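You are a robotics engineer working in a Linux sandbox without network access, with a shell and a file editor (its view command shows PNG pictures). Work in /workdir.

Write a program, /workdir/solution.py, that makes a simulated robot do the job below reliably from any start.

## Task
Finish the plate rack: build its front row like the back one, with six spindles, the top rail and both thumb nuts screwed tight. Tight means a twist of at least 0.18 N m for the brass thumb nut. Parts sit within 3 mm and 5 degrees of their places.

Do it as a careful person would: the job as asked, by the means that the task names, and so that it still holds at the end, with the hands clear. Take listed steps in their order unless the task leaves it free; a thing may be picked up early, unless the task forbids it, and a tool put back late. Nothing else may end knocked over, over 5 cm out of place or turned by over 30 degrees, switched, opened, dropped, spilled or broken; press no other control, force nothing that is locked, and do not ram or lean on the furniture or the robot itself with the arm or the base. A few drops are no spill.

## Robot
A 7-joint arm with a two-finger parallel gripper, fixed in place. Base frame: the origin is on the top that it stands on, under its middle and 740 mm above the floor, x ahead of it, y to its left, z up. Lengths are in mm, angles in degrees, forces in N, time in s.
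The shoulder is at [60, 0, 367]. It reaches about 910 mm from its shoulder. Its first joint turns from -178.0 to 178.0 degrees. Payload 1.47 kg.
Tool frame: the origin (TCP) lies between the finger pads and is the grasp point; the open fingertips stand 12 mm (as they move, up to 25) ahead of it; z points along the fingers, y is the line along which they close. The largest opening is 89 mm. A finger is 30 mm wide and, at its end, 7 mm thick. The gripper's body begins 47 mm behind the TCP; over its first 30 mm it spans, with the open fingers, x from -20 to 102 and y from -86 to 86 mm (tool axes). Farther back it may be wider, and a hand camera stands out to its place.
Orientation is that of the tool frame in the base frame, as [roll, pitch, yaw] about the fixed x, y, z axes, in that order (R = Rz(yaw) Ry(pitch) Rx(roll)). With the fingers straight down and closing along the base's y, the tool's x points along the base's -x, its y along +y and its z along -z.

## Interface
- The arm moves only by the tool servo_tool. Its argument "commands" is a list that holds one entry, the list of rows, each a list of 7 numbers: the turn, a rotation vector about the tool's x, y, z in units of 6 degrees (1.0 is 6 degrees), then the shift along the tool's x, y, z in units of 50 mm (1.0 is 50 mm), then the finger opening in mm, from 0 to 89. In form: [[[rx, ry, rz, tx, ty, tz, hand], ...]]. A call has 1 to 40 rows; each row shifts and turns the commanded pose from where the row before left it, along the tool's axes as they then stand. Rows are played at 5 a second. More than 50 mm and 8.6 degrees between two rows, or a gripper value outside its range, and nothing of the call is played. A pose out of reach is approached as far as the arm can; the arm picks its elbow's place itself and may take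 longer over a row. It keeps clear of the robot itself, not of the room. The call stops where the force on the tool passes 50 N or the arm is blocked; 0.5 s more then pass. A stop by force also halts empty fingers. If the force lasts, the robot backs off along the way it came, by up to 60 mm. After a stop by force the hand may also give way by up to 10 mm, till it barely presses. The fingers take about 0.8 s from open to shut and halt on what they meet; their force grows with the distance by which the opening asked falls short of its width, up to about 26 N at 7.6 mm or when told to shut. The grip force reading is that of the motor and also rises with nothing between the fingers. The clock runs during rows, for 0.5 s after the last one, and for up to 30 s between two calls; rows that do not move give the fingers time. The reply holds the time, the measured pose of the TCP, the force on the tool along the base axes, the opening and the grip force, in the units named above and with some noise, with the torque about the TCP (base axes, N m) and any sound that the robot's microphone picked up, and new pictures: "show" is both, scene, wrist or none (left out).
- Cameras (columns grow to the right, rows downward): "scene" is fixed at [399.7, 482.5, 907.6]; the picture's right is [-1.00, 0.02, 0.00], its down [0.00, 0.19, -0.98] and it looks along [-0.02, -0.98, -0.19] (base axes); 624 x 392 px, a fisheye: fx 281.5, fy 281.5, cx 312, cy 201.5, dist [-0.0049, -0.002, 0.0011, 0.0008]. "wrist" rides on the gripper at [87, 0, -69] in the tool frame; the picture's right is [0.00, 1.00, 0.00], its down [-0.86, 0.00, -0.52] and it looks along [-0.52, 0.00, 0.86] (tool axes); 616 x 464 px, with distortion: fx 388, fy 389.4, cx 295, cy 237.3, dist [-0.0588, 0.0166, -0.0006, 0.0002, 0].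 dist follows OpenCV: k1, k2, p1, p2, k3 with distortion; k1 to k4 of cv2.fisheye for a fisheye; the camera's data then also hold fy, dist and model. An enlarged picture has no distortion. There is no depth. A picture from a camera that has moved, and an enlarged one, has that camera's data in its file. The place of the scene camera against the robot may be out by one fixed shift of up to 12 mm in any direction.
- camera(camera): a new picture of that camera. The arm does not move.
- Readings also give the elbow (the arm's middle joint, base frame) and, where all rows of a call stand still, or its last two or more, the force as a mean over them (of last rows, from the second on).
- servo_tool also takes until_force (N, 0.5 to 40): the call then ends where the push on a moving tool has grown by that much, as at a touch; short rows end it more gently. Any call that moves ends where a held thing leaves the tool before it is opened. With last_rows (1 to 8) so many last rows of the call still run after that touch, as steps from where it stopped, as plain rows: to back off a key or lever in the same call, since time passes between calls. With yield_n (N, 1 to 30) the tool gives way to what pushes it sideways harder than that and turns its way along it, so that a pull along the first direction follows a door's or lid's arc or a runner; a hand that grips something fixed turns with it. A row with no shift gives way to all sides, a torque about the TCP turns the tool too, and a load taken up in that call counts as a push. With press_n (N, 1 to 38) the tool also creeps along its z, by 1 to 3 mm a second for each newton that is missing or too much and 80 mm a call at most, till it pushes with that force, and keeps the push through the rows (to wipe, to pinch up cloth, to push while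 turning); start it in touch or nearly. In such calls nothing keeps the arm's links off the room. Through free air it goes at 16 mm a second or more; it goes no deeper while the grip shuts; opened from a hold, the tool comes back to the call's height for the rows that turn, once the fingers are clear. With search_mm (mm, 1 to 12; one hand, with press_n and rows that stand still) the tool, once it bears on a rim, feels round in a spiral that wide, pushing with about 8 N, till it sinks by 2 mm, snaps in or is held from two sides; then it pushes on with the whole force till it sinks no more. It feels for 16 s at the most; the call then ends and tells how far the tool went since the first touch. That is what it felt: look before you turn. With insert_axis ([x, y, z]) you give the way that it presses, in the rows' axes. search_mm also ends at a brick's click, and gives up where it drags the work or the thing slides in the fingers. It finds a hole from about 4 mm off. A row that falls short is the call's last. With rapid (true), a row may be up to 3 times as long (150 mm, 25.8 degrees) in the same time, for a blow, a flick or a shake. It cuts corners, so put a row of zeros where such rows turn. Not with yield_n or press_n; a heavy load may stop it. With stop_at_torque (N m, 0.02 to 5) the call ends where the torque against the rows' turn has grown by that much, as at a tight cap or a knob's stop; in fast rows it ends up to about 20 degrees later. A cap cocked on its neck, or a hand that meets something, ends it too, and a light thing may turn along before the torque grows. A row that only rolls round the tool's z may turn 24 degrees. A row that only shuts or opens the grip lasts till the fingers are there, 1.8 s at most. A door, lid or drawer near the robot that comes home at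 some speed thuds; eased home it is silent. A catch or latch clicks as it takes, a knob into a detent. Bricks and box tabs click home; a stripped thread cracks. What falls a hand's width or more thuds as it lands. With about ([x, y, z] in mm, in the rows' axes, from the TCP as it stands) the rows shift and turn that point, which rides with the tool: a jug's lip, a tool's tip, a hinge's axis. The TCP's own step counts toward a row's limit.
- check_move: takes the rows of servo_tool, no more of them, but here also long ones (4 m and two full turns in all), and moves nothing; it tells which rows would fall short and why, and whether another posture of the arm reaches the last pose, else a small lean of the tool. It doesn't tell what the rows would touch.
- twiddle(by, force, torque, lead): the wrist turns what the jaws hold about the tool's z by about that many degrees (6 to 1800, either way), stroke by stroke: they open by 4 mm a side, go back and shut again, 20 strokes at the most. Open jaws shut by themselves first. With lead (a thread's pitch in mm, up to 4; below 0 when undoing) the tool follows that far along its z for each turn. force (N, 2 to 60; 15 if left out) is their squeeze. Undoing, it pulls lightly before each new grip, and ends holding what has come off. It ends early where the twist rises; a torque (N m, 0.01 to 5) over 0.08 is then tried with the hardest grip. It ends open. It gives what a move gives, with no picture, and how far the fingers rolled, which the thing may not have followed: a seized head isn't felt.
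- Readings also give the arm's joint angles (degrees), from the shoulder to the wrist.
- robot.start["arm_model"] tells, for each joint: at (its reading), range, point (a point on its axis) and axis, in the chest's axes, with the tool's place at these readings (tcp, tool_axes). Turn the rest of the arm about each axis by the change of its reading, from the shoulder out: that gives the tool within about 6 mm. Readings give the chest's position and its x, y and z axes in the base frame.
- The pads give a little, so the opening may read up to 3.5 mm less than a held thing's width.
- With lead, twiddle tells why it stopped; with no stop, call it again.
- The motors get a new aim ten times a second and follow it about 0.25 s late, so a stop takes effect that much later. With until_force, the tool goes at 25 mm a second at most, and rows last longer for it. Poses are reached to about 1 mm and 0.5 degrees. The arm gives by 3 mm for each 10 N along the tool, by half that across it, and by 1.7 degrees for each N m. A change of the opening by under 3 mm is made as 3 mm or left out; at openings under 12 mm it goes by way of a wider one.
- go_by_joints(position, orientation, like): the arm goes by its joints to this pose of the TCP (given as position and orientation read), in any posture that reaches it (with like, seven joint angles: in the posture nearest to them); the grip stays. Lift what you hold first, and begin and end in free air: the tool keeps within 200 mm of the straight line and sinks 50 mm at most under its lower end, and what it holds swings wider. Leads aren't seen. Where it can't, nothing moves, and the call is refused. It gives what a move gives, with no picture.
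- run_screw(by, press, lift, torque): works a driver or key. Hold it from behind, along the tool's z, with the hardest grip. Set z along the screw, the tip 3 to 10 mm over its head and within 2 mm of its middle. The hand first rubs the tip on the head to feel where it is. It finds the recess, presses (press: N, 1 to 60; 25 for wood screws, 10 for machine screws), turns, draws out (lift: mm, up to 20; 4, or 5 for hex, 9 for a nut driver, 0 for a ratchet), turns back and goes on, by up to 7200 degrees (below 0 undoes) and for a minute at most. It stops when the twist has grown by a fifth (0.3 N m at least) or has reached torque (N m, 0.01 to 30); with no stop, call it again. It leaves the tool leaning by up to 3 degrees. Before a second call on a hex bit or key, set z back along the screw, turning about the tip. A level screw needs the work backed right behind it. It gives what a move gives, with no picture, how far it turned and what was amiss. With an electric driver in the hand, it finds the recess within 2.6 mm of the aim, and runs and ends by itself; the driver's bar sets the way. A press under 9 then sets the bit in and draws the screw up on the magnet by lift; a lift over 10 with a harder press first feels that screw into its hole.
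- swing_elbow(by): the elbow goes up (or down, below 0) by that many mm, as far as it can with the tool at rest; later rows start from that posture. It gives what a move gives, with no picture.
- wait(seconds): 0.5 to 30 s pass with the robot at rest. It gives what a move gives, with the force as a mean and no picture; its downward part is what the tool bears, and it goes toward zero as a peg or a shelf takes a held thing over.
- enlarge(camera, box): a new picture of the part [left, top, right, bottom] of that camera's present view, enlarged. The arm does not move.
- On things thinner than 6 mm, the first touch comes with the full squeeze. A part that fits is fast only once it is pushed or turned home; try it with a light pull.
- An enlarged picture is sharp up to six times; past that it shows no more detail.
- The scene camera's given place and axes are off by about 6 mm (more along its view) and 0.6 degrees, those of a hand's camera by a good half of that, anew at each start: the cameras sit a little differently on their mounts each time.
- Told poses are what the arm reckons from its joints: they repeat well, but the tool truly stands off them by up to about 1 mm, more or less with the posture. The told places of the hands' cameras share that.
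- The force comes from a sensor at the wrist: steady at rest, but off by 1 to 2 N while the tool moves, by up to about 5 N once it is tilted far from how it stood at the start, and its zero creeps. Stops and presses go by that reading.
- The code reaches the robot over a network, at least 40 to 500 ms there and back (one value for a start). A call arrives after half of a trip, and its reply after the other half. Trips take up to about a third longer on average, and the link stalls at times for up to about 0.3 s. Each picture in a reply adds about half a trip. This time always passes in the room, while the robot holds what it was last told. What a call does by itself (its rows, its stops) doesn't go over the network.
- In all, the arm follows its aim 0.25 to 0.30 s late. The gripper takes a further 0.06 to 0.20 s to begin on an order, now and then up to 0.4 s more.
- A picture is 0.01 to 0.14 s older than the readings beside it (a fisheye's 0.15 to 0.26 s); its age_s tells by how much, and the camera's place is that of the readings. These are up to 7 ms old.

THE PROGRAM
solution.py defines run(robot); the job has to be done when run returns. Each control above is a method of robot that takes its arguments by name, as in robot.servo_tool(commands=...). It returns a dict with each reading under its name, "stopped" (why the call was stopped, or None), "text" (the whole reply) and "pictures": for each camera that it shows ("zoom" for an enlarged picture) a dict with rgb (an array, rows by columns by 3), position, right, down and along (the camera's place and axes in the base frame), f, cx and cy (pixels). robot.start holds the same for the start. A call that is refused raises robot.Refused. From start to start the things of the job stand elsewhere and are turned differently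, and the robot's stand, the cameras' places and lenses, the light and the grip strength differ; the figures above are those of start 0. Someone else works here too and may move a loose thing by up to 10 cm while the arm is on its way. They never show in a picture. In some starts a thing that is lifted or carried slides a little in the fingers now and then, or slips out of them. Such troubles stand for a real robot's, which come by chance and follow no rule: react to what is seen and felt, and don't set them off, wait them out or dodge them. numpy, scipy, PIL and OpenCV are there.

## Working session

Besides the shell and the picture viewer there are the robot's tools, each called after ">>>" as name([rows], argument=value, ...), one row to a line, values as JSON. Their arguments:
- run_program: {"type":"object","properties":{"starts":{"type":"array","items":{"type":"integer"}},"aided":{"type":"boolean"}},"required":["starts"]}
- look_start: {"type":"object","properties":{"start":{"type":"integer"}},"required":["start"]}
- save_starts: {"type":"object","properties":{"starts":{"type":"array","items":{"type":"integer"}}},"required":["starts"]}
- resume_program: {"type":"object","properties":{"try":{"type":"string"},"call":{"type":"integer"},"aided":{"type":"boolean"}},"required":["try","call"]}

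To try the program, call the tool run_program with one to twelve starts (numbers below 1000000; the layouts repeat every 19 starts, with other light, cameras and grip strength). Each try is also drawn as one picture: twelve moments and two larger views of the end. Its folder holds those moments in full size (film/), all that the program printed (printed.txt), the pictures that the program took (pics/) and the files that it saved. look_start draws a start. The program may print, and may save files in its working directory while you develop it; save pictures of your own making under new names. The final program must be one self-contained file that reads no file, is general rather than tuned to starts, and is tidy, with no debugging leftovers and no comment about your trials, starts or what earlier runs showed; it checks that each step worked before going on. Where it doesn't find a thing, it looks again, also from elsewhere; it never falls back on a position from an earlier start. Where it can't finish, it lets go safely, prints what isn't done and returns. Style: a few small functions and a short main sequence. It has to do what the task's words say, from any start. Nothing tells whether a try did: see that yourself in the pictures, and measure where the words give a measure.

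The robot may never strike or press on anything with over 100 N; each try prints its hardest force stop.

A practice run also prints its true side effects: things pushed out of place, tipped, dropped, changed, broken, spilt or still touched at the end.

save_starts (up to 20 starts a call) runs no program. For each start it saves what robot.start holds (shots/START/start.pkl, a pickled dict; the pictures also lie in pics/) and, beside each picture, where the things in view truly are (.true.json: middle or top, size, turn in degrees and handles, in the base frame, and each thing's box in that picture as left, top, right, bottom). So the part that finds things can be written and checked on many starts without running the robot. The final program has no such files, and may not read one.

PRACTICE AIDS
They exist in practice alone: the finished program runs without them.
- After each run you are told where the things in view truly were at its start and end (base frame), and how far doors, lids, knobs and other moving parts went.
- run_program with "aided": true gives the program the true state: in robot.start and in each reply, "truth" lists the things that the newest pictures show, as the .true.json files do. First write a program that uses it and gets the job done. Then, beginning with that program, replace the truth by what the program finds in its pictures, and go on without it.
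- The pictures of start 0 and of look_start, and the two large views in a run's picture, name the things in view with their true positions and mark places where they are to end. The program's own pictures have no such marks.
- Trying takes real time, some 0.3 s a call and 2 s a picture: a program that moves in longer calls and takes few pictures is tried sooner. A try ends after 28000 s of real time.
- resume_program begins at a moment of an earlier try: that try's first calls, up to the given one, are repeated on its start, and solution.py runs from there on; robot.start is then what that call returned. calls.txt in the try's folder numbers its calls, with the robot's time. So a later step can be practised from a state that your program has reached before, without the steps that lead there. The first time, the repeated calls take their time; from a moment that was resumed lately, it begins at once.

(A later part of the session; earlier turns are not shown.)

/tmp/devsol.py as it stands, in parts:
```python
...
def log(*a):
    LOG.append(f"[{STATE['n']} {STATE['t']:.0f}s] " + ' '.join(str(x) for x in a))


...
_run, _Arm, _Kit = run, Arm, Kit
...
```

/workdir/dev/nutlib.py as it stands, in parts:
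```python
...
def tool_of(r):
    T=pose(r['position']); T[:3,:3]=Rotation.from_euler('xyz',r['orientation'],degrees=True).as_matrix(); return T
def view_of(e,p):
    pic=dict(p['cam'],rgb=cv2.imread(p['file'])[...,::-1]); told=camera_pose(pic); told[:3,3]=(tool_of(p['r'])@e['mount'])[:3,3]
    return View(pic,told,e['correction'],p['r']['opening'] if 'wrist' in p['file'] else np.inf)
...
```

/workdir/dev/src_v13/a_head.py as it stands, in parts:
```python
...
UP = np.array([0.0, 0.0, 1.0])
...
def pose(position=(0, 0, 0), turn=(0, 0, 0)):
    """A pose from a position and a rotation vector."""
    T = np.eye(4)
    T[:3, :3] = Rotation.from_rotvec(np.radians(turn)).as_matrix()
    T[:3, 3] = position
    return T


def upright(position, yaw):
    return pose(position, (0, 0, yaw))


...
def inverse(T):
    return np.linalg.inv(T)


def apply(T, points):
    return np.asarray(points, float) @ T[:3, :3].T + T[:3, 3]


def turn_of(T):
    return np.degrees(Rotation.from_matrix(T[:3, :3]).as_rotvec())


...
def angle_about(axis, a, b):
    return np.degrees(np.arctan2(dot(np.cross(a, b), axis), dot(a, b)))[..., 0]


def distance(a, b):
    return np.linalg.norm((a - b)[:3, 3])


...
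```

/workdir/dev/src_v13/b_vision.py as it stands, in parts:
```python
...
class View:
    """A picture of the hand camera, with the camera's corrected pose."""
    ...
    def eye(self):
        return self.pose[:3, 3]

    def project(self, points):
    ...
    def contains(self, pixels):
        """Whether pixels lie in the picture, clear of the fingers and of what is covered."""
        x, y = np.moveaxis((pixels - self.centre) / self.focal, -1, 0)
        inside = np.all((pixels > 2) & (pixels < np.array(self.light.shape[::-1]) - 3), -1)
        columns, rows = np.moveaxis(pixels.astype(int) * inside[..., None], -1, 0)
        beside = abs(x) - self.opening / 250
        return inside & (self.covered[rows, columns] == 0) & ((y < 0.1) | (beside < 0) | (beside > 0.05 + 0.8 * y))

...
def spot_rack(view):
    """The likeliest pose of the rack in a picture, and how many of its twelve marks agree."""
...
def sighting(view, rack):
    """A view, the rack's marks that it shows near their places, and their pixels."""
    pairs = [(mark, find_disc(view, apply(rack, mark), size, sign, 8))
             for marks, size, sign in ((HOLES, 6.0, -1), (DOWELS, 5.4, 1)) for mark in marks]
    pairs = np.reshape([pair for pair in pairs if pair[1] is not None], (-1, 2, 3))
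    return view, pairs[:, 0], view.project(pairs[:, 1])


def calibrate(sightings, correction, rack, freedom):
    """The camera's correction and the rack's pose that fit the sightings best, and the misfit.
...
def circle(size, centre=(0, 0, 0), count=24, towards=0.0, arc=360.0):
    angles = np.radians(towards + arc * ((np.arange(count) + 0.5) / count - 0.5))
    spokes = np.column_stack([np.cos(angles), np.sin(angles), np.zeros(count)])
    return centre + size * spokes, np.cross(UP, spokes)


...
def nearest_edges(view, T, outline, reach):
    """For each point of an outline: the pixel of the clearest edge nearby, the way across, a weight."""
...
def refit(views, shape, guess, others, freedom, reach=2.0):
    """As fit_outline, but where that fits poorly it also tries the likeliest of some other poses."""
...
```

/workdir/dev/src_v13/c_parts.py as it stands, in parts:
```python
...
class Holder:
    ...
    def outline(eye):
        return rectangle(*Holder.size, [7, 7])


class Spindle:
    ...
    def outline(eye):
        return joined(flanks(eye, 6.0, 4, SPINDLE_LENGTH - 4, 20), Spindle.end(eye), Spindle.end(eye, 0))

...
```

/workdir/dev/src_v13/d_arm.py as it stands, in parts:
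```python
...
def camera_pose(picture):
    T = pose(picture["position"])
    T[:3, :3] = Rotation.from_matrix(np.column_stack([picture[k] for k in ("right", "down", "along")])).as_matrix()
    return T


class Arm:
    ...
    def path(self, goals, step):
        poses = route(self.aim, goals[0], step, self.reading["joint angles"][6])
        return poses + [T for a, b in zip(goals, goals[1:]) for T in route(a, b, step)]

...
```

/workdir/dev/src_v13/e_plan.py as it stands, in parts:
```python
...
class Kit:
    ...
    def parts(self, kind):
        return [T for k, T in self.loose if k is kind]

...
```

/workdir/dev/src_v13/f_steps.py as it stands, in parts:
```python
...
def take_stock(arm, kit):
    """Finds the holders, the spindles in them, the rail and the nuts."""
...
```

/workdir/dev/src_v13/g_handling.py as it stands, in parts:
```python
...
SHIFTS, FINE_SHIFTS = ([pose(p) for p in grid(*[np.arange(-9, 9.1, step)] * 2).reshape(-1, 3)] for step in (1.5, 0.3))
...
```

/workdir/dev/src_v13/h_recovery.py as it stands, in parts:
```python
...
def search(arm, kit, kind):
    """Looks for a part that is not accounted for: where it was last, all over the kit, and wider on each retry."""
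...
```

```bash
cd /workdir && ls -d runs/073_* && for r in runs/073_*262*; do ls $r; cat $r/printed.txt; done; cat dev/build.sh; cat dev/resume.py; cat dev/dbg.py | head -120; cat dev/nutlib.py; cat dev/sheet.py
```

```text
runs/073_start258
runs/073_start259
runs/073_start260
runs/073_start261
runs/073_start262
runs/073_start263
runs/073_start264
runs/073_start265
runs/073_start266
runs/073_start267
runs/073_start268
runs/073_start269
calls.txt
film
film.png
pics
printed.txt
solution.py
Trouble: the spindle is not where it was.
Trouble: the hand did not get down to the spindle.
Trouble: the spindle is not where it was.
Trouble: the spindle is not where it was.
Trouble: the hand did not get down to the spindle.
Trouble: the hand did not get down to the spindle.
Trouble: the spindle is not where it was.
The front row is built and both thumb nuts are tight.
#!/bin/sh
cd /workdir; cat src/*.py "$@" dev/dbg.py > solution.py; python -m py_compile solution.py && wc -l solution.py
"""usage: resume.py run call 'statements' -> builds a solution.py that goes on from that call"""
import sys,pickle,base64,subprocess,glob
run=glob.glob('/workdir/runs/'+sys.argv[1])[0]; D=pickle.load(open(run+'/calls.pkl','rb')); n=int(sys.argv[2])
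c=[c for c in D['calls'] if c['n']==n][0]
blob=base64.b64encode(pickle.dumps((c.get('kit') or D['kit'],D['correction'],D['mount']))).decode()
body=''.join('    '+l+'\n' for l in sys.argv[3].split('\n'))
open('/workdir/dev/_resume.py','w').write(f'\n\ndef run(robot):\n    arm, kit = restore(robot, "{blob}")\n{body}')
subprocess.run(['/workdir/dev/build.sh',*sys.argv[4:],'dev/_resume.py']); print(run,c['who'],c['name'])


# ================================================================ development wrapper
import pickle, traceback
np.set_printoptions(precision=1, suppress=True, linewidth=200)
LOG, CALLS, STATE = [], [], {'truth': [], 'n': 0, 't': 0}
NAMES = {'spindle': 'maple spindle', 'top rail': 'walnut top rail', 'thumb nut': 'brass thumb nut'}


def log(*a):
    LOG.append(f"[{STATE['n']} {STATE['t']:.0f}s] " + ' '.join(str(x) for x in a))


def truth_off(kind, T):
    c = apply(T, (0, 0, kind.size[2] / 2))
    ts = [t for t in STATE['truth'] if t['name'] == NAMES[kind.name]]
    if not ts: return ''
    t = min(ts, key=lambda t: np.linalg.norm(t['centre'] - c))
    return f"true-seen {t['centre'] - c} tilt {t['tilt']}"


def snapshot():
    def plain(v):
        if isinstance(v, type): return '@' + v.__name__
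        if isinstance(v, (list, tuple)): return type(v)(plain(x) for x in v)
        if isinstance(v, dict): return {plain(a): plain(b) for a, b in v.items()}
        return v
    return plain(vars(STATE['kit'])) if 'kit' in STATE else None


def restore(robot, blob):
    import base64
    def live(v):
        if isinstance(v, str) and v[:1] == '@': return globals()[v[1:]]
        if isinstance(v, (list, tuple)): return type(v)(live(x) for x in v)
        if isinstance(v, dict): return {live(a): live(b) for a, b in v.items()}
        return v
    state, correction, mount = pickle.loads(base64.b64decode(blob))
    arm = Arm(robot); arm.correction = correction; arm.mount = mount
    arm.opening = 0 if arm.reading['finger_force'] > 8 else arm.reading['opening']
    kit = Kit(state['rack']); vars(kit).update(live(state))
    return arm, kit


class Spy:
    def __init__(s, robot):
        s.robot, s.start, s.Refused = robot, robot.start, robot.Refused
        if 'wrist' not in s.start.get('pictures', {}):
            s.start = dict(robot.wait(seconds=0.5), pictures=robot.camera(camera='wrist')['pictures'])
        s.note('start', {}, s.start)

    def note(s, name, k, r):
        if r.get('truth'):
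            STATE['truth'] = r['truth']
        STATE['t'] = r.get('time_s', STATE['t'])
        import sys
        f, who = sys._getframe(2), []
        while f and f.f_code.co_name != 'run':
            who.append(f.f_code.co_name); f = f.f_back
        CALLS.append(dict(n=STATE['n'], name=name, who=who, args={a: b for a, b in k.items() if a != 'commands'},
                          r={a: b for a, b in r.items() if a != 'pictures'}, kit=snapshot(),
                          pics={c: {a: b for a, b in p.items() if a != 'rgb'} for c, p in r.get('pictures', {}).items()}))
        odd = {a: str(b)[:150] for a, b in r.items() if a == 'heard' or ('out of reach' in a and name != 'swing_elbow') or 'rolled' in a or 'went since' in a}
        if odd or (r.get('stopped') and ('until_force' not in k or 'left' in r['stopped'])) or name == 'twiddle':
            log('  !', name, who[:3], (r.get('stopped') or '')[:90], odd, r.get('position'), r.get('opening'), r.get('joint angles') if 'reach' in str(odd) else '')

    def __getattr__(s, name):
        def call(**k):
            r = getattr(s.robot, name)(**k)
            STATE['n'] += 1
            s.note(name, k, r)
            return r
        return call


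_run, _Arm, _Kit = run, Arm, Kit


class Arm(_Arm):
    def __init__(s, robot):
        super().__init__(robot); STATE['arm'] = s


class Kit(_Kit):
    def __init__(s, rack):
        super().__init__(rack); STATE['kit'] = s


def odd_things():
    R = inverse(STATE['kit'].rack)
    return [(t['name'].split()[-1], apply(R, t['centre']).round().tolist(), round(wrapped(t['yaw'] + heading(R[:3, 0]))), t['tilt']) for t in STATE['truth'] if t['name'] in NAMES.values()
            and (t['tilt'] > 2 or 'spindle' not in t['name'] or min(abs(abs(apply(R, t['centre'])[0]) - 240), abs(apply(R, t['centre'])[1] + 60)) > 8)]


def run(robot):
    spy = Spy(robot)
    try:
        _run(spy)
    except Exception as e:
        log('EXC', traceback.format_exc()[-500:])
        print(LOG[-1].strip().split('\n')[-1][:150])
    open('log.txt', 'w').write('\n'.join(LOG) + '\n')
    pickle.dump(dict(calls=CALLS, correction=STATE['arm'].correction, mount=STATE['arm'].mount, extra=STATE.get('extra')), open('calls.pkl', 'wb'))
    print('end', STATE['n'], STATE['t'])
import sys,pickle,cv2,numpy as np
sys.path.insert(0,'/workdir'); import solution as S; from solution import *
np.set_printoptions(precision=2,suppress=True,linewidth=200)
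EPS=[e for e in pickle.load(open('/workdir/dev/nuts.pkl','rb')) if e['grip'] and 'suspect' in e['kit']]
def tool_of(r):
    T=pose(r['position']); T[:3,:3]=Rotation.from_euler('xyz',r['orientation'],degrees=True).as_matrix(); return T
def view_of(e,p):
    pic=dict(p['cam'],rgb=cv2.imread(p['file'])[...,::-1]); told=camera_pose(pic); told[:3,3]=(tool_of(p['r'])@e['mount'])[:3,3]
    return View(pic,told,e['correction'],p['r']['opening'] if 'wrist' in p['file'] else np.inf)
def hover_fit(e):
    kit=e['kit']; part=kit['suspect']; g=tool_of(e['grip'])
    part=part@upright((0,0,0),angle_about(part[:3,2],part[:3,1],-g[:3,1]))
    seen,s=refit([view_of(e,e['hover'])],Nut.outline,part,part@SHIFTS,(2,2,0.02,0.2,0.05,1))
    return seen,s,between_pads(inverse(g)@seen,Nut)
def draw(v,T,outline,k=2):
    im=cv2.resize(v.rgb.astype(np.uint8)[...,::-1],None,fx=k,fy=k,interpolation=cv2.INTER_CUBIC)
    for p in v.project(apply(T,outline[0])): cv2.circle(im,tuple(np.round((p+0.5)*k-0.5).astype(int).tolist()),2,(255,0,255),-1)
    return im
"""usage: sheet.py run n,n,n -> pics/m.png from the pictures nearest to these calls"""
import cv2, numpy as np, glob, sys, os
fs={int(os.path.basename(f).split('_')[0]):f for f in glob.glob(f'/workdir/runs/{sys.argv[1]}/pics/*.png') if 'scene' not in f}
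ims=[]
for n in sys.argv[2].split(','):
    k=min(fs,key=lambda k:abs(k-int(n)))
    im=cv2.resize(cv2.imread(fs[k]),(320,240)); cv2.putText(im,str(k),(5,20),0,0.7,(0,255,255),2); ims.append(im)
while len(ims)%5: ims.append(np.zeros_like(ims[0]))
if os.path.exists('/workdir/pics/m.png'): os.remove('/workdir/pics/m.png')
cv2.imwrite('/workdir/pics/m.png',np.vstack([np.hstack(ims[k:k+5]) for k in range(0,len(ims),5)]))
```

```bash
cd /workdir && ls runs/073_start262/pics | sed -n 1,10p; ls runs/073_start262/pics | wc -l; sed -n 1,12p runs/073_start262/calls.txt; ls runs/073_start262/pics | grep -E "^(16[5-9]|17[0-5])_"; cat runs/073_start262/pics/170_wrist.json; cat dev/calls.py; cat dev/lg.sh; cat dev/final.py
```

```text
000_scene.json
000_scene.png
000_wrist.json
000_wrist.png
004_wrist.json
004_wrist.png
006_wrist.json
006_wrist.png
009_wrist.json
009_wrist.png
1026
1 1.4 s servo_tool
2 7.2 s servo_tool
3 7.5 s camera
4 11.2 s servo_tool
5 11.5 s camera
6 13.7 s servo_tool
7 14.0 s camera
8 18.2 s servo_tool
9 18.6 s camera
10 22.8 s servo_tool
11 23.1 s camera
12 25.3 s servo_tool
170_wrist.json
170_wrist.png
{"position": [586.3, -174.7, 426.0], "right": [-0.3188, -0.9478, 0.0006], "down": [-0.8111, 0.2732, 0.5172], "along": [-0.4903, 0.1644, -0.8559], "f": 388.0, "cx": 295.0, "cy": 237.3, "fy": 389.4, "dist": [-0.0588, 0.0166, -0.0006, 0.0002, 0], "model": "radial", "age_s": 0.028}import pickle,sys
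D=pickle.load(open(sys.argv[1]+'/calls.pkl','rb'))
for c in D['calls']:
    if int(sys.argv[2])<=c['n']<=int(sys.argv[3]):
        r=c['r']; print(c['n'],c['name'],c['who'][:3],r.get('time_s'),r.get('position'),r.get('orientation'),r.get('ft_force'),r.get('opening'),(r.get('stopped') or '')[:50],r.get('heard',''),[(t['centre'],t['tilt']) for t in r.get('truth',[]) if t['tilt']])
#!/bin/sh
# usage: lg.sh run [pattern]
for d in /workdir/runs/$1*; do echo "== $d"; grep -E "${2:-SLID|EXC|Trouble|Error|!|HIGH|then|AFTER| at }" $d/log.txt | grep -v "twiddle" | cut -c1-${W:-200} | tail -${N:-14}; done
"""Builds the final file: the sources without their log lines."""
import glob, re, sys
text = '\n\n'.join(open(f).read().strip('\n') + '\n' for f in sorted(glob.glob('/workdir/src/*.py')))
lines = [l for l in text.split('\n') if not re.match(r'\s*log\(', l)]
out = sys.argv[1] if len(sys.argv) > 1 else '/workdir/solution.py'
open(out, 'w').write('\n'.join(lines))
compile('\n'.join(lines), out, 'exec')
print(len(lines), 'lines')
for k, l in enumerate(lines):
    if len(l) > 120: print(k + 1, len(l), l.strip()[:90])
```

View /workdir/runs/073_start262/pics/170_wrist.png

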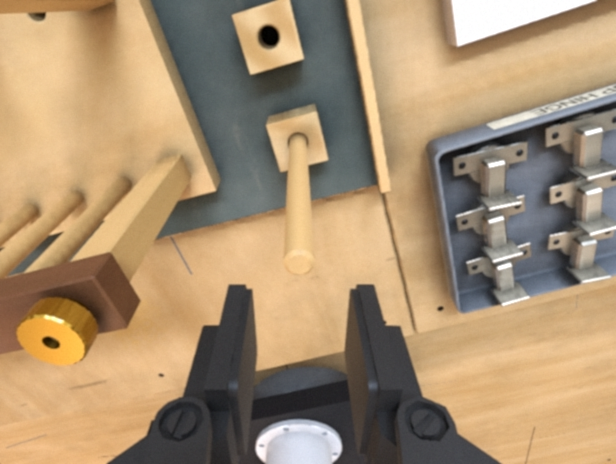

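```bash
cd /workdir && ls runs/*/calls.pkl | wc -l; ls -d runs/*/pics | wc -l; for p in $(ls -d runs/* | sed 's/_.*//' | sort -u | tail -30); do echo -n "$p:$(ls -d ${p}_* | wc -l)/$(ls ${p}_*/calls.pkl 2>/dev/null | wc -l) "; done; echo; df -h . | tail -1; cat dev/t102.py; cat dev/t103.py; grep -n "log(" src/*.py
```

```text
209
261
runs/044:1/1 runs/045:12/12 runs/046:12/12 runs/047:1/1 runs/048:1/1 runs/049:1/1 runs/050:1/1 runs/051:1/1 runs/052:1/1 runs/053:12/12 runs/054:12/12 runs/055:1/1 runs/056:12/0 runs/057:12/12 runs/058:1/1 runs/059:1/1 runs/060:1/1 runs/061:12/12 runs/062:1/0 runs/063:1/0 runs/064:1/0 runs/065:1/0 runs/066:1/0 runs/067:1/0 runs/068:1/0 runs/069:12/0 runs/070:1/1 runs/071:1/0 runs/072:10/10 runs/073:12/0 
/dev/vda        252G   14G   68G  17% /
from nutlib import *
import glob,os,re,time
from t101 import sock3
FINE=np.array([pose(p) for p in grid(*[np.arange(-9, 9.1, 0.3)] * 2).reshape(-1, 3)])
FR=(3,3,0.01,0.01,0.01,0.01)
def fine(v,g,shape,w=0.3):
    o=g@FINE; s=edge_support(v,o,shape(apply(inverse(g),v.eye)),w)
    return fit_outline([v],shape,o[np.argmax(s)],FR,1.0)
out=[]; nut=[]
for run in sorted(glob.glob('/workdir/runs/05[347]*'))+glob.glob('/workdir/runs/070*'):
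    D=pickle.load(open(run+'/calls.pkl','rb'))
    files=[f for f in sorted(glob.glob(run+'/pics/*.png'),key=lambda f:int(os.path.basename(f).split('_')[0])) if not os.path.basename(f).startswith('000')]
    pc=[c for c in D['calls'] if c['name'] in('enlarge','camera')]
    if len(files)!=len(pc): continue
    C={c['n']:c for c in D['calls']}
    for c,f in zip(pc,files):
        if c['who'][1]!='measure_socket': continue
        n=c['n']
        while 'orientation' not in C[n]['r']: n-=1
        v=view_of(D,dict(file=f,cam=c['pics']['zoom'],r=C[n]['r'])); rack=c['kit']['rack']
        if 'fit_spindle' in c['who']:
            goals=[rack@pose((x,FRONT,HOLE_FLOOR)) for x in ROW]; kind=Spindle; sh=Spindle.socket
        else: goals=[rack@pose((x,FRONT,STUD_TIP-NUT_LEAD_IN)) for x in (-POST,POST)]; kind=Nut; sh=sock3
        mid=np.array(v.light.shape[::-1])/2
        g=min(goals,key=lambda g:np.linalg.norm(v.project(apply(g,UP*kind.sink))-mid))
        a,sa=refit([v],kind.socket,g,g@SHIFTS,FR); t=time.time(); b,sb=fine(v,g,sh); t=time.time()-t
        (out if kind is Spindle else nut).append((distance(a,b),sa,sb,distance(a,g),distance(b,g),t))
        if distance(a,b)>0.5 or sb<0.6: print(kind.name,run[-12:],c['n'],np.array([distance(a,b),sa,sb,distance(a,g),distance(b,g)]))
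for o in (out,nut): print(len(o)); print(np.percentile(o,[0,5,50,95,100],axis=0))
"""fallen nuts: old against new outline on recorded ring views"""
from nutlib import *
import glob,os,re,importlib.util
from t46 import live
sp=importlib.util.spec_from_file_location('v12','/workdir/dev/final_v12.py'); V=importlib.util.module_from_spec(sp); sp.loader.exec_module(V)
newo=Nut.outline; out=[]
for run in sorted(glob.glob('/workdir/runs/061*')+glob.glob('/workdir/runs/057*')):
    D=pickle.load(open(run+'/calls.pkl','rb'))
    files=[f for f in sorted(glob.glob(run+'/pics/*.png'),key=lambda f:int(os.path.basename(f).split('_')[0])) if not os.path.basename(f).startswith('000')]
    pc=[c for c in D['calls'] if c['name'] in('enlarge','camera')]
    if len(files)!=len(pc): continue
    C={c['n']:c for c in D['calls']}; F={c['n']:f for c,f in zip(pc,files)}
    for l in open(run+'/log.txt'):
        if 'fallen thumb nut' not in l or 'true-seen' not in l: continue
        n=int(l[1:].split()[0]); off=np.array(re.findall(r'\[([^\]]*)\]',l)[1].split(),float)
        if np.abs(off).max()>5: continue
        ns=[k for k in F if n-16<k<=n and C[k]['name']=='enlarge' and 'ring' in C[k]['who']][-4:]
        def vw(k):
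            m=k
            while 'orientation' not in C[m]['r']: m-=1
            return view_of(D,dict(file=F[k],cam=C[k]['pics']['zoom'],r=C[m]['r']))
        views=[vw(k) for k in ns]
        A=[];b=[]
        for v in views:
            d=unit(v.rays(np.array(v.light.shape[::-1])/2.)[0]); P=np.eye(3)-np.outer(d,d); A.append(P); b.append(P@v.eye)
        mid=np.linalg.lstsq(np.vstack(A),np.concatenate(b),rcond=None)[0]
        kit=S._Kit(C[n]['kit']['rack']); vars(kit).update(live(C[n]['kit'])); tilt=float(l.split()[-1]); r=[tilt]
        for o in (V.Nut.outline,newo):
            Nut.outline=staticmethod(o); T,s=fit_fallen([vw(k) for k in ns],Nut,pose(mid),kit.boxes()); r+=[s,90-elevation(T[:3,2])-tilt]
        out.append(r); print(run[-12:],n,np.array(r),flush=True)
        if len(out)>=45: break
    if len(out)>=45: break
o=np.array(out); print('mean',o.mean(0),'median abs',np.median(abs(o),0))
src/b_vision.py:8:        self.light = np.log(self.rgb @ np.float32([0.5, 0.4, 0.1]) + 12)
src/b_vision.py:9:        self.tint = np.log(cv2.GaussianBlur(self.rgb, (0, 0), 0.7) + 12)
src/c_parts.py:160:    log('level', kind.__name__, [(round(float(s), 2), round(float(c), 2)) for _, s, c in fits[:5]])
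src/c_parts.py:168:    log('standing', round(share, 2), apply(spindle, UP * 172) - apply(goal, UP * 172), truth_off(Spindle, spindle))
src/c_parts.py:308:    log('fallen', kind.name, round(score, 2), round(level[1], 2), 'tilt', round(90 - elevation(part[:3, 2]), 1), truth_off(kind, part))
src/e_plan.py:207:            log('option', kind.name, np.sum(cost < cost[k]), round(cost[k], 2), 'margin', margin, 'r', radius(grasp[:3, 3]).round(), 'lean', np.degrees(np.arcsin(grasp[2, 0])).round(), 'roll', np.degrees(np.arcsin(grasp[2, 1])).round(), 'at', apply(inverse(part), apply(grasp, UP * FINGERTIP)).round(), 'span', stretch(grasp)[0].round(), np.round(posture(grasp)[2]))
src/e_plan.py:240:    log('HIGH ROUTE')
src/e_plan.py:331:    log('regrasp options', len(easy), len(options))
src/e_plan.py:339:            log('regrasp', round(_, 1), round(costs[k], 1), round(slight[k], 1), 'leans', [round(float(np.degrees(np.arctan2(T[2, 0], -T[2, 2])))) for T in (grasps[k], put)], 'tip at', apply(inverse(frames[k]), apply(grasps[k], UP * FINGERTIP)), 'rest', apply(inverse(kit.rack), rest[:3, 3]), round(90 - elevation(rest[:3, 2])), np.round(posture(put)[2]))
src/f_steps.py:47:        log('calib', [len(s[1]) for s in sightings], round(misfit, 2), correction[:3, 3], turn_of(correction))
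src/f_steps.py:64:            log('recheck marks', len(marks[1]))
src/f_steps.py:67:                log('recheck', len(marks[1]), round(misfit, 2), (inverse(kit.rack) @ rack)[:3, 3], turn_of(inverse(kit.rack) @ rack))
src/f_steps.py:94:    log('stock', len(holders), [(k.name[:3], *apply(inverse(kit.rack), T[:3, 3]).round().tolist()) for k, T in loose])
src/g_handling.py:22:        log('touched', arm.tool[2, 3] - grasp[2, 3])
src/g_handling.py:52:    log('hover', kind.name, round(support, 2), (inverse(part) @ seen)[:3, 3])
src/g_handling.py:76:        log('SLID', best, (inverse(before) @ slid)[:3, 3], np.round([f[1] * 100 for f in fits]), (inverse(before) @ fits[best][0])[:3, 3], truth_off(Spindle, fits[best][0]))
src/g_handling.py:87:        log('felt', round(surface - arm.part[2, 3], 1))
src/g_handling.py:95:    log('felt spindle', np.round([f[1] * 100 for f in fits]), (inverse(arm.part) @ guess)[0, 3].round(1), (inverse(arm.part) @ seen)[:3, 3], truth_off(Spindle, seen))
src/g_handling.py:104:    log('held spindle', round(share, 2), end_support(views[1], seen[None], 0), (inverse(arm.part) @ seen)[:3, 3], truth_off(Spindle, seen))
src/g_handling.py:120:    log('held', kind.name, round(share, 2), (inverse(guess) @ seen)[:3, 3], turn_of(inverse(guess) @ seen), truth_off(kind, seen))
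src/g_handling.py:132:    log('socket', round(share, 2), (inverse(goal) @ seen)[:3, 3])
src/g_handling.py:143:        log('lowered', arm.load.name, met, round(short, 1), arm.reading['ft_force'])
src/g_handling.py:155:    log('confirm', kind.name, round(share, 2), apply(seen, top) - apply(goal, top), truth_off(kind, seen))
src/h_recovery.py:23:        log('search', kind.name, apply(inverse(kit.rack), frame[:3, 3]).round(), len(views), [apply(inverse(kit.rack), g[:3, 3]).round().tolist() for g in guesses[:4]])
src/i_job.py:17:        log('HOLE', 'filled' if filled else 'free')
src/i_job.py:83:            log('TROUBLE', trouble, apply(inverse(kit.rack), arm.tool[:3, 3]).round(), odd_things())
```

```bash
cd /workdir && cat > dev/t110.py <<'EOF'
"""hover supports in the logs of all dev runs"""
import glob,re,numpy as np,collections
D=collections.defaultdict(list)
for f in sorted(glob.glob('/workdir/runs/0[4-7]*/log.txt')):
    for l in open(f):
        m=re.search(r'hover (spindle|top rail|thumb nut) ([\d.]+) \[(.*)\]',l)
        if m: D[m[1]].append((float(m[2]),np.linalg.norm(np.array(m[3].split(),float)),f.split('/')[-2],l.split()[0][1:]))
for k,v in D.items():
    s=np.array([x[0] for x in v]); print(k,len(v),np.percentile(s,[0,0.5,1,2,5,10,25,50,75,100]))
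    print('   ',[(a,round(b,1),c,d) for a,b,c,d in sorted(v)[:16]])
    print('   far',[(a,round(b,1),c,d) for a,b,c,d in sorted(v,key=lambda x:-x[1])[:8]])
EOF
python dev/t110.py; cat dev/t46.py | head -40
```

```text
top rail 93 [0.64   0.6446 0.6492 0.6668 0.7    0.722  0.77   0.8    0.82   0.86  ]
    [(0.64, np.float64(3.4), '045_start151', '325'), (0.65, np.float64(1.1), '045_start151', '367'), (0.67, np.float64(0.9), '045_start151', '417'), (0.69, np.float64(0.6), '040_start132', '8'), (0.7, np.float64(0.4), '054_start192', '322'), (0.7, np.float64(0.6), '046_start160', '275'), (0.71, np.float64(0.2), '045_start146', '258'), (0.72, np.float64(0.5), '057_start219', '394'), (0.72, np.float64(0.7), '045_start140', '267'), (0.72, np.float64(2.2), '053_start176', '315'), (0.73, np.float64(0.9), '042_start132', '264'), (0.74, np.float64(1.3), '053_start178', '316'), (0.75, np.float64(0.6), '046_start152', '297'), (0.75, np.float64(0.9), '057_start217', '331'), (0.76, np.float64(0.1), '054_start184', '326'), (0.76, np.float64(0.6), '057_start212', '348')]
   far [(0.64, np.float64(3.4), '045_start151', '325'), (0.72, np.float64(2.2), '053_start176', '315'), (0.84, np.float64(2.0), '045_start150', '269'), (0.83, np.float64(1.6), '057_start213', '333'), (0.8, np.float64(1.5), '057_start218', '329'), (0.81, np.float64(1.4), '053_start173', '317'), (0.74, np.float64(1.3), '053_start178', '316'), (0.79, np.float64(1.3), '046_start147', '266')]
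spindle 541 [0.33  0.45  0.454 0.48  0.51  0.54  0.58  0.62  0.65  0.74 ]
    [(0.33, np.float64(3.3), '061_start228', '328'), (0.38, np.float64(3.2), '043_start125', '20'), (0.45, np.float64(0.5), '054_start191', '141'), (0.45, np.float64(0.5), '054_start190', '137'), (0.45, np.float64(0.8), '042_start134', '113'), (0.45, np.float64(2.7), '045_start151', '52'), (0.46, np.float64(0.2), '042_start134', '761'), (0.47, np.float64(0.7), '046_start151', '36'), (0.47, np.float64(1.8), '053_start172', '137'), (0.48, np.float64(0.3), '046_start157', '1364'), (0.48, np.float64(0.5), '046_start152', '242'), (0.48, np.float64(0.9), '046_start156', '116'), (0.48, np.float64(1.1), '053_start171', '130'), (0.49, np.float64(0.2), '054_start187', '227'), (0.49, np.float64(0.4), '046_start153', '119'), (0.49, np.float64(0.4), '061_start225', '228')]
   far [(0.66, np.float64(5.1), '045_start151', '239'), (0.58, np.float64(4.2), '045_start151', '125'), (0.64, np.float64(4.0), '045_start151', '160'), (0.33, np.float64(3.3), '061_start228', '328'), (0.38, np.float64(3.2), '043_start125', '20'), (0.65, np.float64(2.9), '045_start151', '200'), (0.45, np.float64(2.7), '045_start151', '52'), (0.57, np.float64(2.7), '053_start172', '262')]
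thumb nut 226 [0.04   0.5575 0.7525 0.775  0.8225 0.85   0.89   0.91   0.93   0.97  ]
    [(0.04, np.float64(0.7), '045_start151', '528'), (0.53, np.float64(0.6), '061_start229', '1034'), (0.75, np.float64(1.4), '057_start221', '591'), (0.76, np.float64(0.4), '054_start189', '459'), (0.77, np.float64(0.5), '057_start219', '533'), (0.78, np.float64(0.4), '054_start183', '464'), (0.8, np.float64(0.2), '057_start212', '376'), (0.8, np.float64(0.4), '045_start145', '335'), (0.81, np.float64(0.1), '045_start148', '336'), (0.82, np.float64(0.2), '072_start251', '464'), (0.82, np.float64(0.6), '045_start144', '501'), (0.82, np.float64(0.9), '046_start152', '354'), (0.83, np.float64(0.3), '057_start213', '413'), (0.83, np.float64(0.5), '054_start184', '357'), (0.83, np.float64(0.9), '057_start212', '702'), (0.83, np.float64(5.8), '045_start151', '695')]
   far [(0.83, np.float64(5.8), '045_start151', '695'), (0.91, np.float64(3.0), '053_start173', '444'), (0.89, np.float64(2.1), '054_start177', '400'), (0.93, np.float64(2.1), '045_start150', '332'), (0.91, np.float64(2.0), '053_start172', '359'), (0.9, np.float64(2.0), '053_start179', '570'), (0.92, np.float64(1.9), '053_start173', '390'), (0.89, np.float64(1.9), '054_start193', '418')]
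"""offline planning on a recorded state"""
import sys,pickle,glob,time,numpy as np
sys.path.insert(0,'/workdir'); import solution as S; from solution import *
def live(v):
    if isinstance(v,str) and v[:1]=='@': return getattr(S,v[1:])
    if isinstance(v,(list,tuple)): return type(v)(live(x) for x in v)
    if isinstance(v,dict): return {live(a):live(b) for a,b in v.items()}
    return v
class Fake(S._Arm):
    def __init__(s,c,mount):
        s.reading=c['r']; s.aim=s.tool; s.mount=mount; s.opening=89; s.correction=np.eye(4); s.load=None
    def grip(s,o): s.opening=o
    def can_reach(s,goals):
        P=np.array(s.path(goals,45)); sp,ah=stretch(P); r,b,t=posture(P)[2]
        return sp.max()<640 and sp.min()>140 and b.min()>5 and b.max()<175
def state(run,n):
    D=pickle.load(open(glob.glob('/workdir/runs/'+run)[0]+'/calls.pkl','rb'))
    c=[c for c in D['calls'] if c['n']<=n and 'position' in c['r'] and 'joint angles' in c['r']][-1]
    k=[c for c in D['calls'] if c['n']<=n][-1]['kit']
    kit=S._Kit(k['rack']); vars(kit).update(live(k)); return Fake(c,D['mount']),kit,D
if __name__=='__main__':
    arm,kit,D=state('031_start103',335)
    print([ (k.name,apply(inverse(kit.rack),T[:3,3]).round()) for k,T in kit.fallen])
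    part=kit.suspect; arm.opening=23
    fr,g,sl=pinches(Spindle,part); c=sl+awkwardness(g,kit,23)
    for k in np.argsort(c)[:12]:
        balls=hand_balls(23); way=[*column(kit,g[k])[::-1],g[k]]
        cen=in_world(np.array(arm.path(way,10)),balls[:,:3])
        print(round(c[k],1),'strain',strain(g[k]).round(1),'tip',apply(inverse(kit.rack),apply(g[k],UP*25)).round(),'z',g[k][:3,2].round(2),stretch(g[k]),np.round(posture(g[k])[2]),'path',crowding(cen,*balls[:,3:].T,kit.boxes()).max().round(1))
    print([x['r'].get('text','')[:200] for x in D['calls'] if 333<=x['n']<=336])
```

```bash
cd /workdir && sh dev/build.sh && cat > dev/offline.py <<'EOF'
"""state of a final-build run, worked out again from its pictures"""
import sys,glob,os,json,cv2,numpy as np
sys.path.insert(0,'/workdir'); import solution as S; from solution import *
np.set_printoptions(precision=2,suppress=True,linewidth=200)
def files(run): return {int(os.path.basename(f).split('_')[0]):f for f in glob.glob(f'/workdir/runs/{run}/pics/*.png') if 'scene' not in f}
def load(f,corr,opening=89):
    pic=dict(json.load(open(f[:-3]+'json')),rgb=cv2.imread(f)[...,::-1])
    return View(pic,camera_pose(pic),corr,opening if 'wrist' in f else np.inf)
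def setup(run):
    F=files(run); ks=sorted(F)[1:]
    for i,k in enumerate(ks):
        rack,sc=spot_rack(load(F[k],np.eye(4)))
        if sc>=10: break
    ks=ks[i+1:]; views=[load(F[k],np.eye(4)) for k in ks[:17]]
    si=[sighting(v,s) for v in views[:5] for s,sc in [spot_rack(v)] if sc>=5]
    corr,rack,_=calibrate(si,np.eye(4),rack,30)
    for v in views: v.pose=v.told@corr
    corr,rack,mis=calibrate([sighting(v,rack) for v in views[:11]],np.eye(4),rack,30)
    for v in views: v.pose=v.told@corr
    kit=S._Kit(rack); it=iter([views[11:14],views[14:17]]); old=S.survey
    S.survey=lambda *a,**k: next(it); take_stock(None,kit); S.survey=old
    return F,corr,kit
def draw(v,T,outline,k=2,im=None):
    if im is None: im=cv2.resize(v.rgb.astype(np.uint8)[...,::-1],None,fx=k,fy=k,interpolation=cv2.INTER_CUBIC)
    for p in v.project(apply(T,outline[0])): cv2.circle(im,tuple(np.round((p+0.5)*k-0.5).astype(int).tolist()),2,(255,0,255),-1)
    return im
EOF
cat > dev/t111.py <<'EOF'
from offline import *
F,corr,kit=setup('073_start262'); print(S.LOG)
ims=[]
for n in (170,545):
    v=load(F[n],corr,30)
    part=min(kit.parts(Spindle),key=lambda T:np.linalg.norm(v.project(apply(T,UP*172))-(300,260)))
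    seen,s=refit([v],Spindle.outline,part,part@SHIFTS,(2,2,0.02,0.2,0.05,1))
    print(n,s,(inverse(part)@seen)[:3,3],turn_of(inverse(part)@seen))
    o=Spindle.outline(apply(inverse(seen),v.eye)); f,w,wt=nearest_edges(v,seen,o,0.8); print(wt, np.sum((v.project(apply(seen,o[0]))-f)*w,1))
    ims.append(draw(v,seen,o,4)[400:1200,1000:1400])
cv2.imwrite('/workdir/pics/a111.png',np.hstack(ims))
EOF
cd dev && OMP_NUM_THREADS=1 python t111.py
```

```text
1820 solution.py
['[0 0s] level Holder [(0.88, 0.63), (0.83, 0.6), (0.85, 0.59), (0.39, 0.42), (0.39, 0.4)]', '[0 0s] level Nut [(0.95, 0.7)]', '[0 0s] level Holder [(0.16, 0.87), (0.85, 0.67), (0.87, 0.66), (0.2, 0.65), (0.86, 0.63)]', '[0 0s] level Nut [(0.93, 0.73), (0.17, 0.35)]', '[0 0s] level Rail [(0.86, 0.18), (0.3, 0.16), (0.28, 0.16), (0.47, 0.12), (0.46, 0.11)]', "[0 0s] stock 6 [('spi', -240.0, -75.0, -0.0), ('spi', -240.0, 64.0, -0.0), ('spi', -240.0, -5.0, -0.0), ('thu', -240.0, -151.0, 0.0), ('spi', 240.0, 65.0, -0.0), ('spi', 240.0, -5.0, 0.0), ('spi', 240.0, -75.0, -0.0), ('thu', 240.0, -150.0, 0.0), ('top', 0.0, -155.0, 10.0)]"]
170 0.3678446363846807 [-0.15  0.16 -0.  ] [-0.02 -0.01  0.  ]
[0.73 0.71 0.91 0.84 0.34 0.14 0.03 0.05 0.97 0.96 0.96 0.94 0.95 0.93 0.79 0.45 0.06 0.03 0.06 0.24 0.72 0.87 0.9  0.67 0.27 0.43 0.37 0.44 0.28 0.95 0.95 0.94 0.93 0.91 0.87 0.17 0.24 0.41 0.49
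 0.28 0.32 0.56 0.69 0.66 0.34 0.07 0.04 0.18 0.28 0.4  0.35 0.43 0.14 0.03 0.05 0.24 0.41 0.4  0.41 0.51 0.71 0.45 0.05 0.06 0.54 0.42 0.31 0.12 0.25 0.6  0.67 0.54 0.08 0.1  0.36 0.42 0.13 0.09
 0.06 0.07 0.07 0.1  0.1  0.09 0.11 0.11 0.12 0.07 0.04 0.04 0.03 0.1 ] [ 0.14  0.68  0.25  0.32  0.24  0.52  0.76 -0.47 -0.19 -0.19 -0.19 -0.15 -0.16 -0.15 -0.05 -0.04  0.12  0.12  0.48  0.31 -0.38  0.68 -0.52 -0.54  0.31  0.05  0.    0.36  0.27  0.05  0.06  0.11 -0.02
  0.09  0.08 -0.8   0.13  0.07 -0.01 -0.67 -0.06 -0.2  -0.    0.01  0.01 -0.71  0.34 -0.11 -0.14  0.   -0.1  -0.12 -0.27  0.09  0.24 -0.2  -0.14 -0.15 -0.12 -0.17 -0.17 -0.5   0.73 -0.12 -0.34 -0.3
 -0.47 -0.69 -0.6  -0.54 -0.48 -0.57 -0.37  0.32  0.48 -0.29 -0.81  0.24  0.46 -0.41 -0.1  -0.18 -0.2   0.24  0.21  0.17 -0.15 -0.32 -0.36  0.16 -0.16 -0.77]
545 0.3801397952484565 [ 0.01 -0.23  0.  ] [-0.06 -0.    0.  ]
[0.49 0.76 0.93 0.92 0.63 0.18 0.06 0.05 0.97 0.97 0.96 0.94 0.93 0.93 0.74 0.32 0.1  0.05 0.07 0.26 0.61 0.89 0.84 0.81 0.33 0.36 0.44 0.48 0.22 0.95 0.95 0.94 0.92 0.92 0.87 0.05 0.36 0.57 0.56
 0.1  0.59 0.41 0.72 0.66 0.28 0.07 0.02 0.08 0.38 0.42 0.49 0.5  0.19 0.04 0.23 0.62 0.77 0.76 0.51 0.52 0.72 0.33 0.03 0.15 0.4  0.35 0.34 0.36 0.52 0.62 0.77 0.48 0.03 0.35 0.61 0.77 0.07 0.05
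 0.07 0.08 0.14 0.1  0.13 0.09 0.09 0.05 0.03 0.02 0.   0.02 0.1  0.08] [ 0.39 -0.87  0.25  0.21  0.21  0.13  0.3  -0.19 -0.24 -0.14 -0.18 -0.11 -0.16 -0.09 -0.11 -0.13  0.52  0.74 -0.53  0.42 -0.42  0.64 -0.48 -0.41  0.6   0.34  0.18  0.13  0.22  0.06  0.09  0.02  0.08
 -0.    0.06 -0.26  0.02  0.08 -0.12  0.08 -0.03  0.01  0.11  0.06 -0.2  -0.4  -0.81 -0.3  -0.14 -0.05 -0.01 -0.02 -0.03  0.55  0.17  0.05  0.04 -0.05 -0.05 -0.05 -0.06 -0.52  0.46 -0.39 -0.55 -0.54
 -0.66 -0.74 -0.8  -0.62 -0.56  0.39 -0.26  0.21 -0.62 -0.23 -0.81  0.34  0.31  0.49  0.23  0.55  0.47  0.37  0.43  0.4  -0.01 -0.6  -0.54  0.15 -0.04 -0.36]
```

```bash
cd /workdir/dev && cat > t112.py <<'EOF'
"""spindle hover: whole outline against the visible part, present and absent"""
from nutlib import *
import glob,os,re
from t46 import live
rng=np.random.default_rng(0); out=[]; FR=(2,2,0.02,0.2,0.05,1)
runs=sorted(glob.glob('/workdir/runs/05[347]*')+glob.glob('/workdir/runs/072*')+glob.glob('/workdir/runs/061*'))[int(sys.argv[1])::2]
for run in runs:
    D=pickle.load(open(run+'/calls.pkl','rb'))
    files=[f for f in sorted(glob.glob(run+'/pics/*.png'),key=lambda f:int(os.path.basename(f).split('_')[0])) if not os.path.basename(f).startswith('000')]
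    pc=[c for c in D['calls'] if c['name'] in('enlarge','camera')]
    if len(files)!=len(pc): continue
    C={c['n']:c for c in D['calls']}
    for c,f in zip(pc,files):
        if c['who'][:3]!=['look','take','fit_spindle']: continue
        n=c['n']
        while 'orientation' not in C[n]['r']: n-=1
        v=view_of(D,dict(file=f,cam=c['pics']['wrist'],r=C[n]['r'])); g=tool_of(C[n]['r']); k=c['kit']
        def face(part): return part@upright((0,0,0),angle_about(part[:3,2],part[:3,1],-g[:3,1]))
        part=face(k['suspect'])
        a,sa=refit([v],Spindle.outline,part,part@SHIFTS,FR); b,sb=refit([v],Spindle.above_base,part,part@SHIFTS,FR)
        empty=[T for T in k['holders'] if distance(T,part)>20 and all(distance(T,q)>20 for _,q in k['loose']) and v.contains(v.project(apply(T,np.outer((24,172),UP)))).all()]
        negs=[face(T) for T in empty[:2]]+[part@pose((0,s*30,0)) for s in (rng.choice([-1,1]),)]
        neg=np.array([[refit([v],o,T,T@SHIFTS,FR)[1] for o in (Spindle.outline,Spindle.above_base)] for T in negs])
        out.append((sa,sb,distance(a@pose(UP*172),b@pose(UP*172)),*neg.max(0)))
        if sb<0.5 or out[-1][2]>0.7 or neg.max()>0.3: print(run[-12:],c['n'],os.path.basename(f),np.array(out[-1]),flush=True)
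print(len(out)); print(np.percentile(out,[0,1,5,50,95,99,100],axis=0))
EOF
(OMP_NUM_THREADS=1 python t112.py 0 > /tmp/a0.txt 2>&1 &  OMP_NUM_THREADS=1 python t112.py 1 > /tmp/a1.txt 2>&1; wait); cat /tmp/a0.txt /tmp/a1.txt
```

```text
053_start171 130 153_wrist.png [0.48 0.55 0.02 0.33 0.3 ]
053_start171 246 279_wrist.png [0.63 0.72 0.03 0.34 0.24]
053_start173 256 291_wrist.png [0.6  0.77 0.01 0.32 0.31]
053_start175 124 151_wrist.png [0.57 0.64 0.02 0.37 0.37]
053_start175 204 239_wrist.png [0.62 0.66 0.23 0.34 0.28]
053_start175 248 287_wrist.png [0.65 0.76 0.06 0.35 0.24]
053_start179 42 051_wrist.png [0.61 0.74 0.01 0.33 0.35]
053_start179 247 280_wrist.png [0.66 0.8  0.01 0.35 0.32]
053_start181 86 102_wrist.png [0.62 0.74 0.02 0.33 0.22]
053_start181 210 239_wrist.png [0.66 0.74 0.02 0.33 0.26]
054_start177 181 209_wrist.png [0.64 0.75 0.05 0.32 0.3 ]
054_start184 226 257_wrist.png [0.58 0.7  0.01 0.36 0.3 ]
054_start186 138 165_wrist.png [0.52 0.58 0.02 0.36 0.31]
054_start186 176 208_wrist.png [0.68 0.78 0.02 0.35 0.39]
054_start186 258 296_wrist.png [0.62 0.71 0.12 0.33 0.24]
054_start188 95 114_wrist.png [0.67 0.79 0.1  0.34 0.26]
054_start188 223 255_wrist.png [0.61 0.7  0.02 0.39 0.26]
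054_start188 262 297_wrist.png [0.65 0.75 0.02 0.33 0.3 ]
054_start190 137 161_wrist.png [0.45 0.51 0.03 0.36 0.37]
054_start190 175 203_wrist.png [0.68 0.81 0.01 0.2  0.35]
054_start190 259 294_wrist.png [0.58 0.68 0.06 0.31 0.17]
054_start192 55 068_wrist.png [0.54 0.64 0.   0.15 0.33]
054_start192 258 295_wrist.png [0.59 0.71 0.04 0.5  0.33]
057_start212 54 065_wrist.png [0.52 0.57 0.91 0.2  0.31]
057_start212 195 224_wrist.png [0.56 0.63 0.04 0.3  0.3 ]
057_start212 283 318_wrist.png [0.57 0.66 0.02 0.29 0.3 ]
057_start214 270 303_wrist.png [0.65 0.75 0.05 0.33 0.29]
057_start216 96 114_wrist.png [0.6  0.71 0.02 0.33 0.2 ]
057_start216 136 160_wrist.png [0.57 0.63 0.35 0.37 0.26]
057_start218 182 210_wrist.png [0.65 0.77 0.04 0.34 0.29]
057_start218 224 255_wrist.png [0.6  0.72 0.01 0.31 0.2 ]
057_start218 265 299_wrist.png [0.66 0.78 0.04 0.33 0.27]
057_start220 271 311_wrist.png [0.65 0.76 0.   0.34 0.28]
057_start222 212 247_wrist.png [0.62 0.72 0.07 0.36 0.24]
061_start224 55 067_wrist.png [0.61 0.7  0.11 0.22 0.31]
061_start224 96 114_wrist.png [0.64 0.76 0.05 0.3  0.37]
061_start224 138 162_wrist.png [0.56 0.65 0.08 0.4  0.29]
061_start224 276 311_wrist.png [0.59 0.66 0.13 0.31 0.29]
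061_start226 90 111_wrist.png [0.62 0.72 0.05 0.35 0.25]
061_start226 136 163_wrist.png [0.67 0.71 0.22 0.31 0.24]
061_start226 181 212_wrist.png [0.7  0.81 0.02 0.35 0.37]
061_start226 219 253_wrist.png [0.68 0.78 0.   0.44 0.38]
061_start226 275 313_wrist.png [0.68 0.79 0.02 0.34 0.26]
061_start228 141 165_wrist.png [0.51 0.56 0.24 0.35 0.22]
061_start228 328 369_wrist.png [0.2  0.24 2.23 0.3  0.18]
061_start228 353 395_wrist.png [0.6  0.73 0.02 0.4  0.24]
061_start230 176 203_wrist.png [0.69 0.78 0.02 0.31 0.34]
061_start230 219 250_wrist.png [0.61 0.76 0.01 0.23 0.33]
061_start230 315 353_wrist.png [0.66 0.81 0.04 0.38 0.32]
061_start232 143 166_wrist.png [0.53 0.59 0.04 0.31 0.21]
061_start234 179 207_wrist.png [0.55 0.64 0.09 0.3  0.35]
061_start234 370 412_wrist.png [0.62 0.7  0.05 0.27 0.32]
072_start239 98 117_wrist.png [0.51 0.61 0.06 0.31 0.28]
072_start239 224 256_wrist.png [0.5  0.6  0.03 0.42 0.25]
072_start239 265 300_wrist.png [0.58 0.7  0.04 0.33 0.31]
072_start250 97 115_wrist.png [0.63 0.71 0.07 0.32 0.3 ]
072_start254 272 311_wrist.png [0.68 0.79 0.01 0.39 0.2 ]
072_start256 195 227_wrist.png [0.65 0.74 0.03 0.31 0.27]
072_start256 237 272_wrist.png [0.61 0.75 0.1  0.39 0.29]
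172
[[0.2  0.24 0.   0.06 0.04]
 [0.47 0.54 0.   0.08 0.08]
 [0.52 0.59 0.01 0.13 0.1 ]
 [0.62 0.72 0.03 0.25 0.24]
 [0.69 0.81 0.38 0.38 0.34]
 [0.71 0.83 0.67 0.42 0.37]
 [0.73 0.84 2.23 0.5  0.39]]
053_start172 97 115_wrist.png [0.58 0.66 0.03 0.38 0.26]
053_start172 137 161_wrist.png [0.47 0.54 0.04 0.39 0.26]
053_start172 262 297_wrist.png [0.57 0.65 0.07 0.35 0.25]
053_start174 38 048_wrist.png [0.57 0.66 0.12 0.33 0.36]
053_start174 81 101_wrist.png [0.64 0.73 0.07 0.38 0.33]
053_start174 159 190_wrist.png [0.61 0.68 0.02 0.24 0.39]
053_start176 48 059_wrist.png [0.54 0.69 0.01 0.22 0.38]
053_start176 254 289_wrist.png [0.62 0.75 0.01 0.35 0.24]
053_start178 88 106_wrist.png [0.63 0.73 0.05 0.3  0.18]
053_start178 127 150_wrist.png [0.62 0.67 0.3  0.3  0.31]
053_start180 128 149_wrist.png [0.62 0.68 0.45 0.22 0.33]
053_start180 169 194_wrist.png [0.61 0.75 0.03 0.3  0.41]
053_start180 206 234_wrist.png [0.58 0.68 0.04 0.42 0.27]
053_start180 251 283_wrist.png [0.62 0.74 0.02 0.39 0.38]
053_start182 85 100_wrist.png [0.67 0.82 0.02 0.4  0.25]
053_start182 207 235_wrist.png [0.63 0.77 0.01 0.32 0.24]
053_start182 246 277_wrist.png [0.67 0.82 0.02 0.3  0.29]
054_start183 101 120_wrist.png [0.64 0.79 0.02 0.35 0.42]
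054_start183 142 166_wrist.png [0.6  0.69 0.01 0.35 0.24]
054_start185 101 120_wrist.png [0.6  0.72 0.04 0.29 0.33]
054_start185 226 258_wrist.png [0.63 0.75 0.03 0.41 0.26]
054_start185 264 298_wrist.png [0.63 0.75 0.1  0.22 0.34]
054_start187 147 175_wrist.png [0.54 0.64 0.22 0.3  0.25]
054_start187 263 300_wrist.png [0.63 0.75 0.01 0.49 0.2 ]
054_start189 217 248_wrist.png [0.59 0.73 0.01 0.21 0.33]
054_start189 255 288_wrist.png [0.59 0.71 0.01 0.33 0.19]
054_start191 141 165_wrist.png [0.45 0.52 0.05 0.37 0.36]
054_start191 267 302_wrist.png [0.56 0.64 0.12 0.31 0.17]
054_start193 51 061_wrist.png [0.55 0.63 0.05 0.15 0.34]
057_start213 146 170_wrist.png [0.57 0.66 0.04 0.33 0.21]
057_start215 183 210_wrist.png [0.54 0.67 0.01 0.24 0.31]
057_start217 59 071_wrist.png [0.51 0.63 0.01 0.23 0.37]
057_start217 234 266_wrist.png [0.54 0.66 0.02 0.18 0.33]
057_start217 275 310_wrist.png [0.59 0.71 0.02 0.35 0.33]
057_start219 101 120_wrist.png [0.62 0.71 0.1  0.35 0.22]
057_start219 231 263_wrist.png [0.53 0.61 0.07 0.32 0.28]
057_start221 56 068_wrist.png [0.59 0.67 0.01 0.34 0.33]
057_start221 100 119_wrist.png [0.59 0.7  0.03 0.42 0.43]
057_start221 142 166_wrist.png [0.49 0.56 0.07 0.44 0.32]
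057_start221 198 228_wrist.png [0.64 0.75 0.03 0.23 0.34]
057_start223 102 126_wrist.png [0.6  0.72 0.05 0.33 0.35]
057_start223 184 218_wrist.png [0.59 0.66 0.18 0.29 0.39]
057_start223 225 262_wrist.png [0.63 0.76 0.04 0.35 0.24]
061_start225 99 118_wrist.png [0.62 0.73 0.05 0.32 0.19]
061_start225 145 170_wrist.png [0.62 0.68 0.35 0.32 0.25]
061_start225 374 417_wrist.png [0.63 0.74 0.06 0.31 0.27]
061_start227 138 165_wrist.png [0.65 0.74 0.02 0.19 0.32]
061_start227 178 209_wrist.png [0.67 0.83 0.02 0.3  0.23]
061_start227 312 353_wrist.png [0.67 0.83 0.01 0.5  0.28]
061_start229 105 125_wrist.png [0.71 0.84 0.03 0.27 0.39]
061_start229 231 264_wrist.png [0.65 0.77 0.01 0.31 0.29]
061_start229 375 419_wrist.png [0.6  0.71 0.04 0.34 0.26]
061_start229 422 468_wrist.png [0.64 0.75 0.09 0.41 0.35]
061_start231 94 111_wrist.png [0.64 0.75 0.06 0.32 0.33]
061_start231 182 210_wrist.png [0.54 0.65 0.04 0.37 0.34]
061_start231 333 373_wrist.png [0.69 0.72 0.24 0.26 0.31]
061_start235 321 363_wrist.png [0.6  0.7  0.17 0.22 0.31]
061_start235 372 417_wrist.png [0.66 0.75 0.05 0.31 0.29]
072_start249 266 303_wrist.png [0.68 0.83 0.03 0.42 0.33]
072_start251 135 158_wrist.png [0.5  0.54 0.01 0.41 0.26]
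072_start251 261 295_wrist.png [0.6  0.69 0.03 0.32 0.32]
072_start253 52 063_wrist.png [0.7  0.8  0.27 0.24 0.32]
072_start253 91 108_wrist.png [0.66 0.76 0.06 0.3  0.18]
072_start255 55 069_wrist.png [0.57 0.69 0.01 0.18 0.32]
072_start255 177 207_wrist.png [0.64 0.78 0.03 0.38 0.45]
072_start255 263 300_wrist.png [0.64 0.77 0.02 0.31 0.28]
072_start257 91 111_wrist.png [0.6  0.69 0.05 0.31 0.16]
179
[[0.45 0.52 0.   0.04 0.04]
 [0.49 0.54 0.01 0.06 0.05]
 [0.53 0.63 0.01 0.12 0.09]
 [0.61 0.71 0.03 0.24 0.24]
 [0.69 0.81 0.27 0.4  0.37]
 [0.71 0.83 0.38 0.45 0.42]
 [0.71 0.84 0.48 0.5  0.45]]
```

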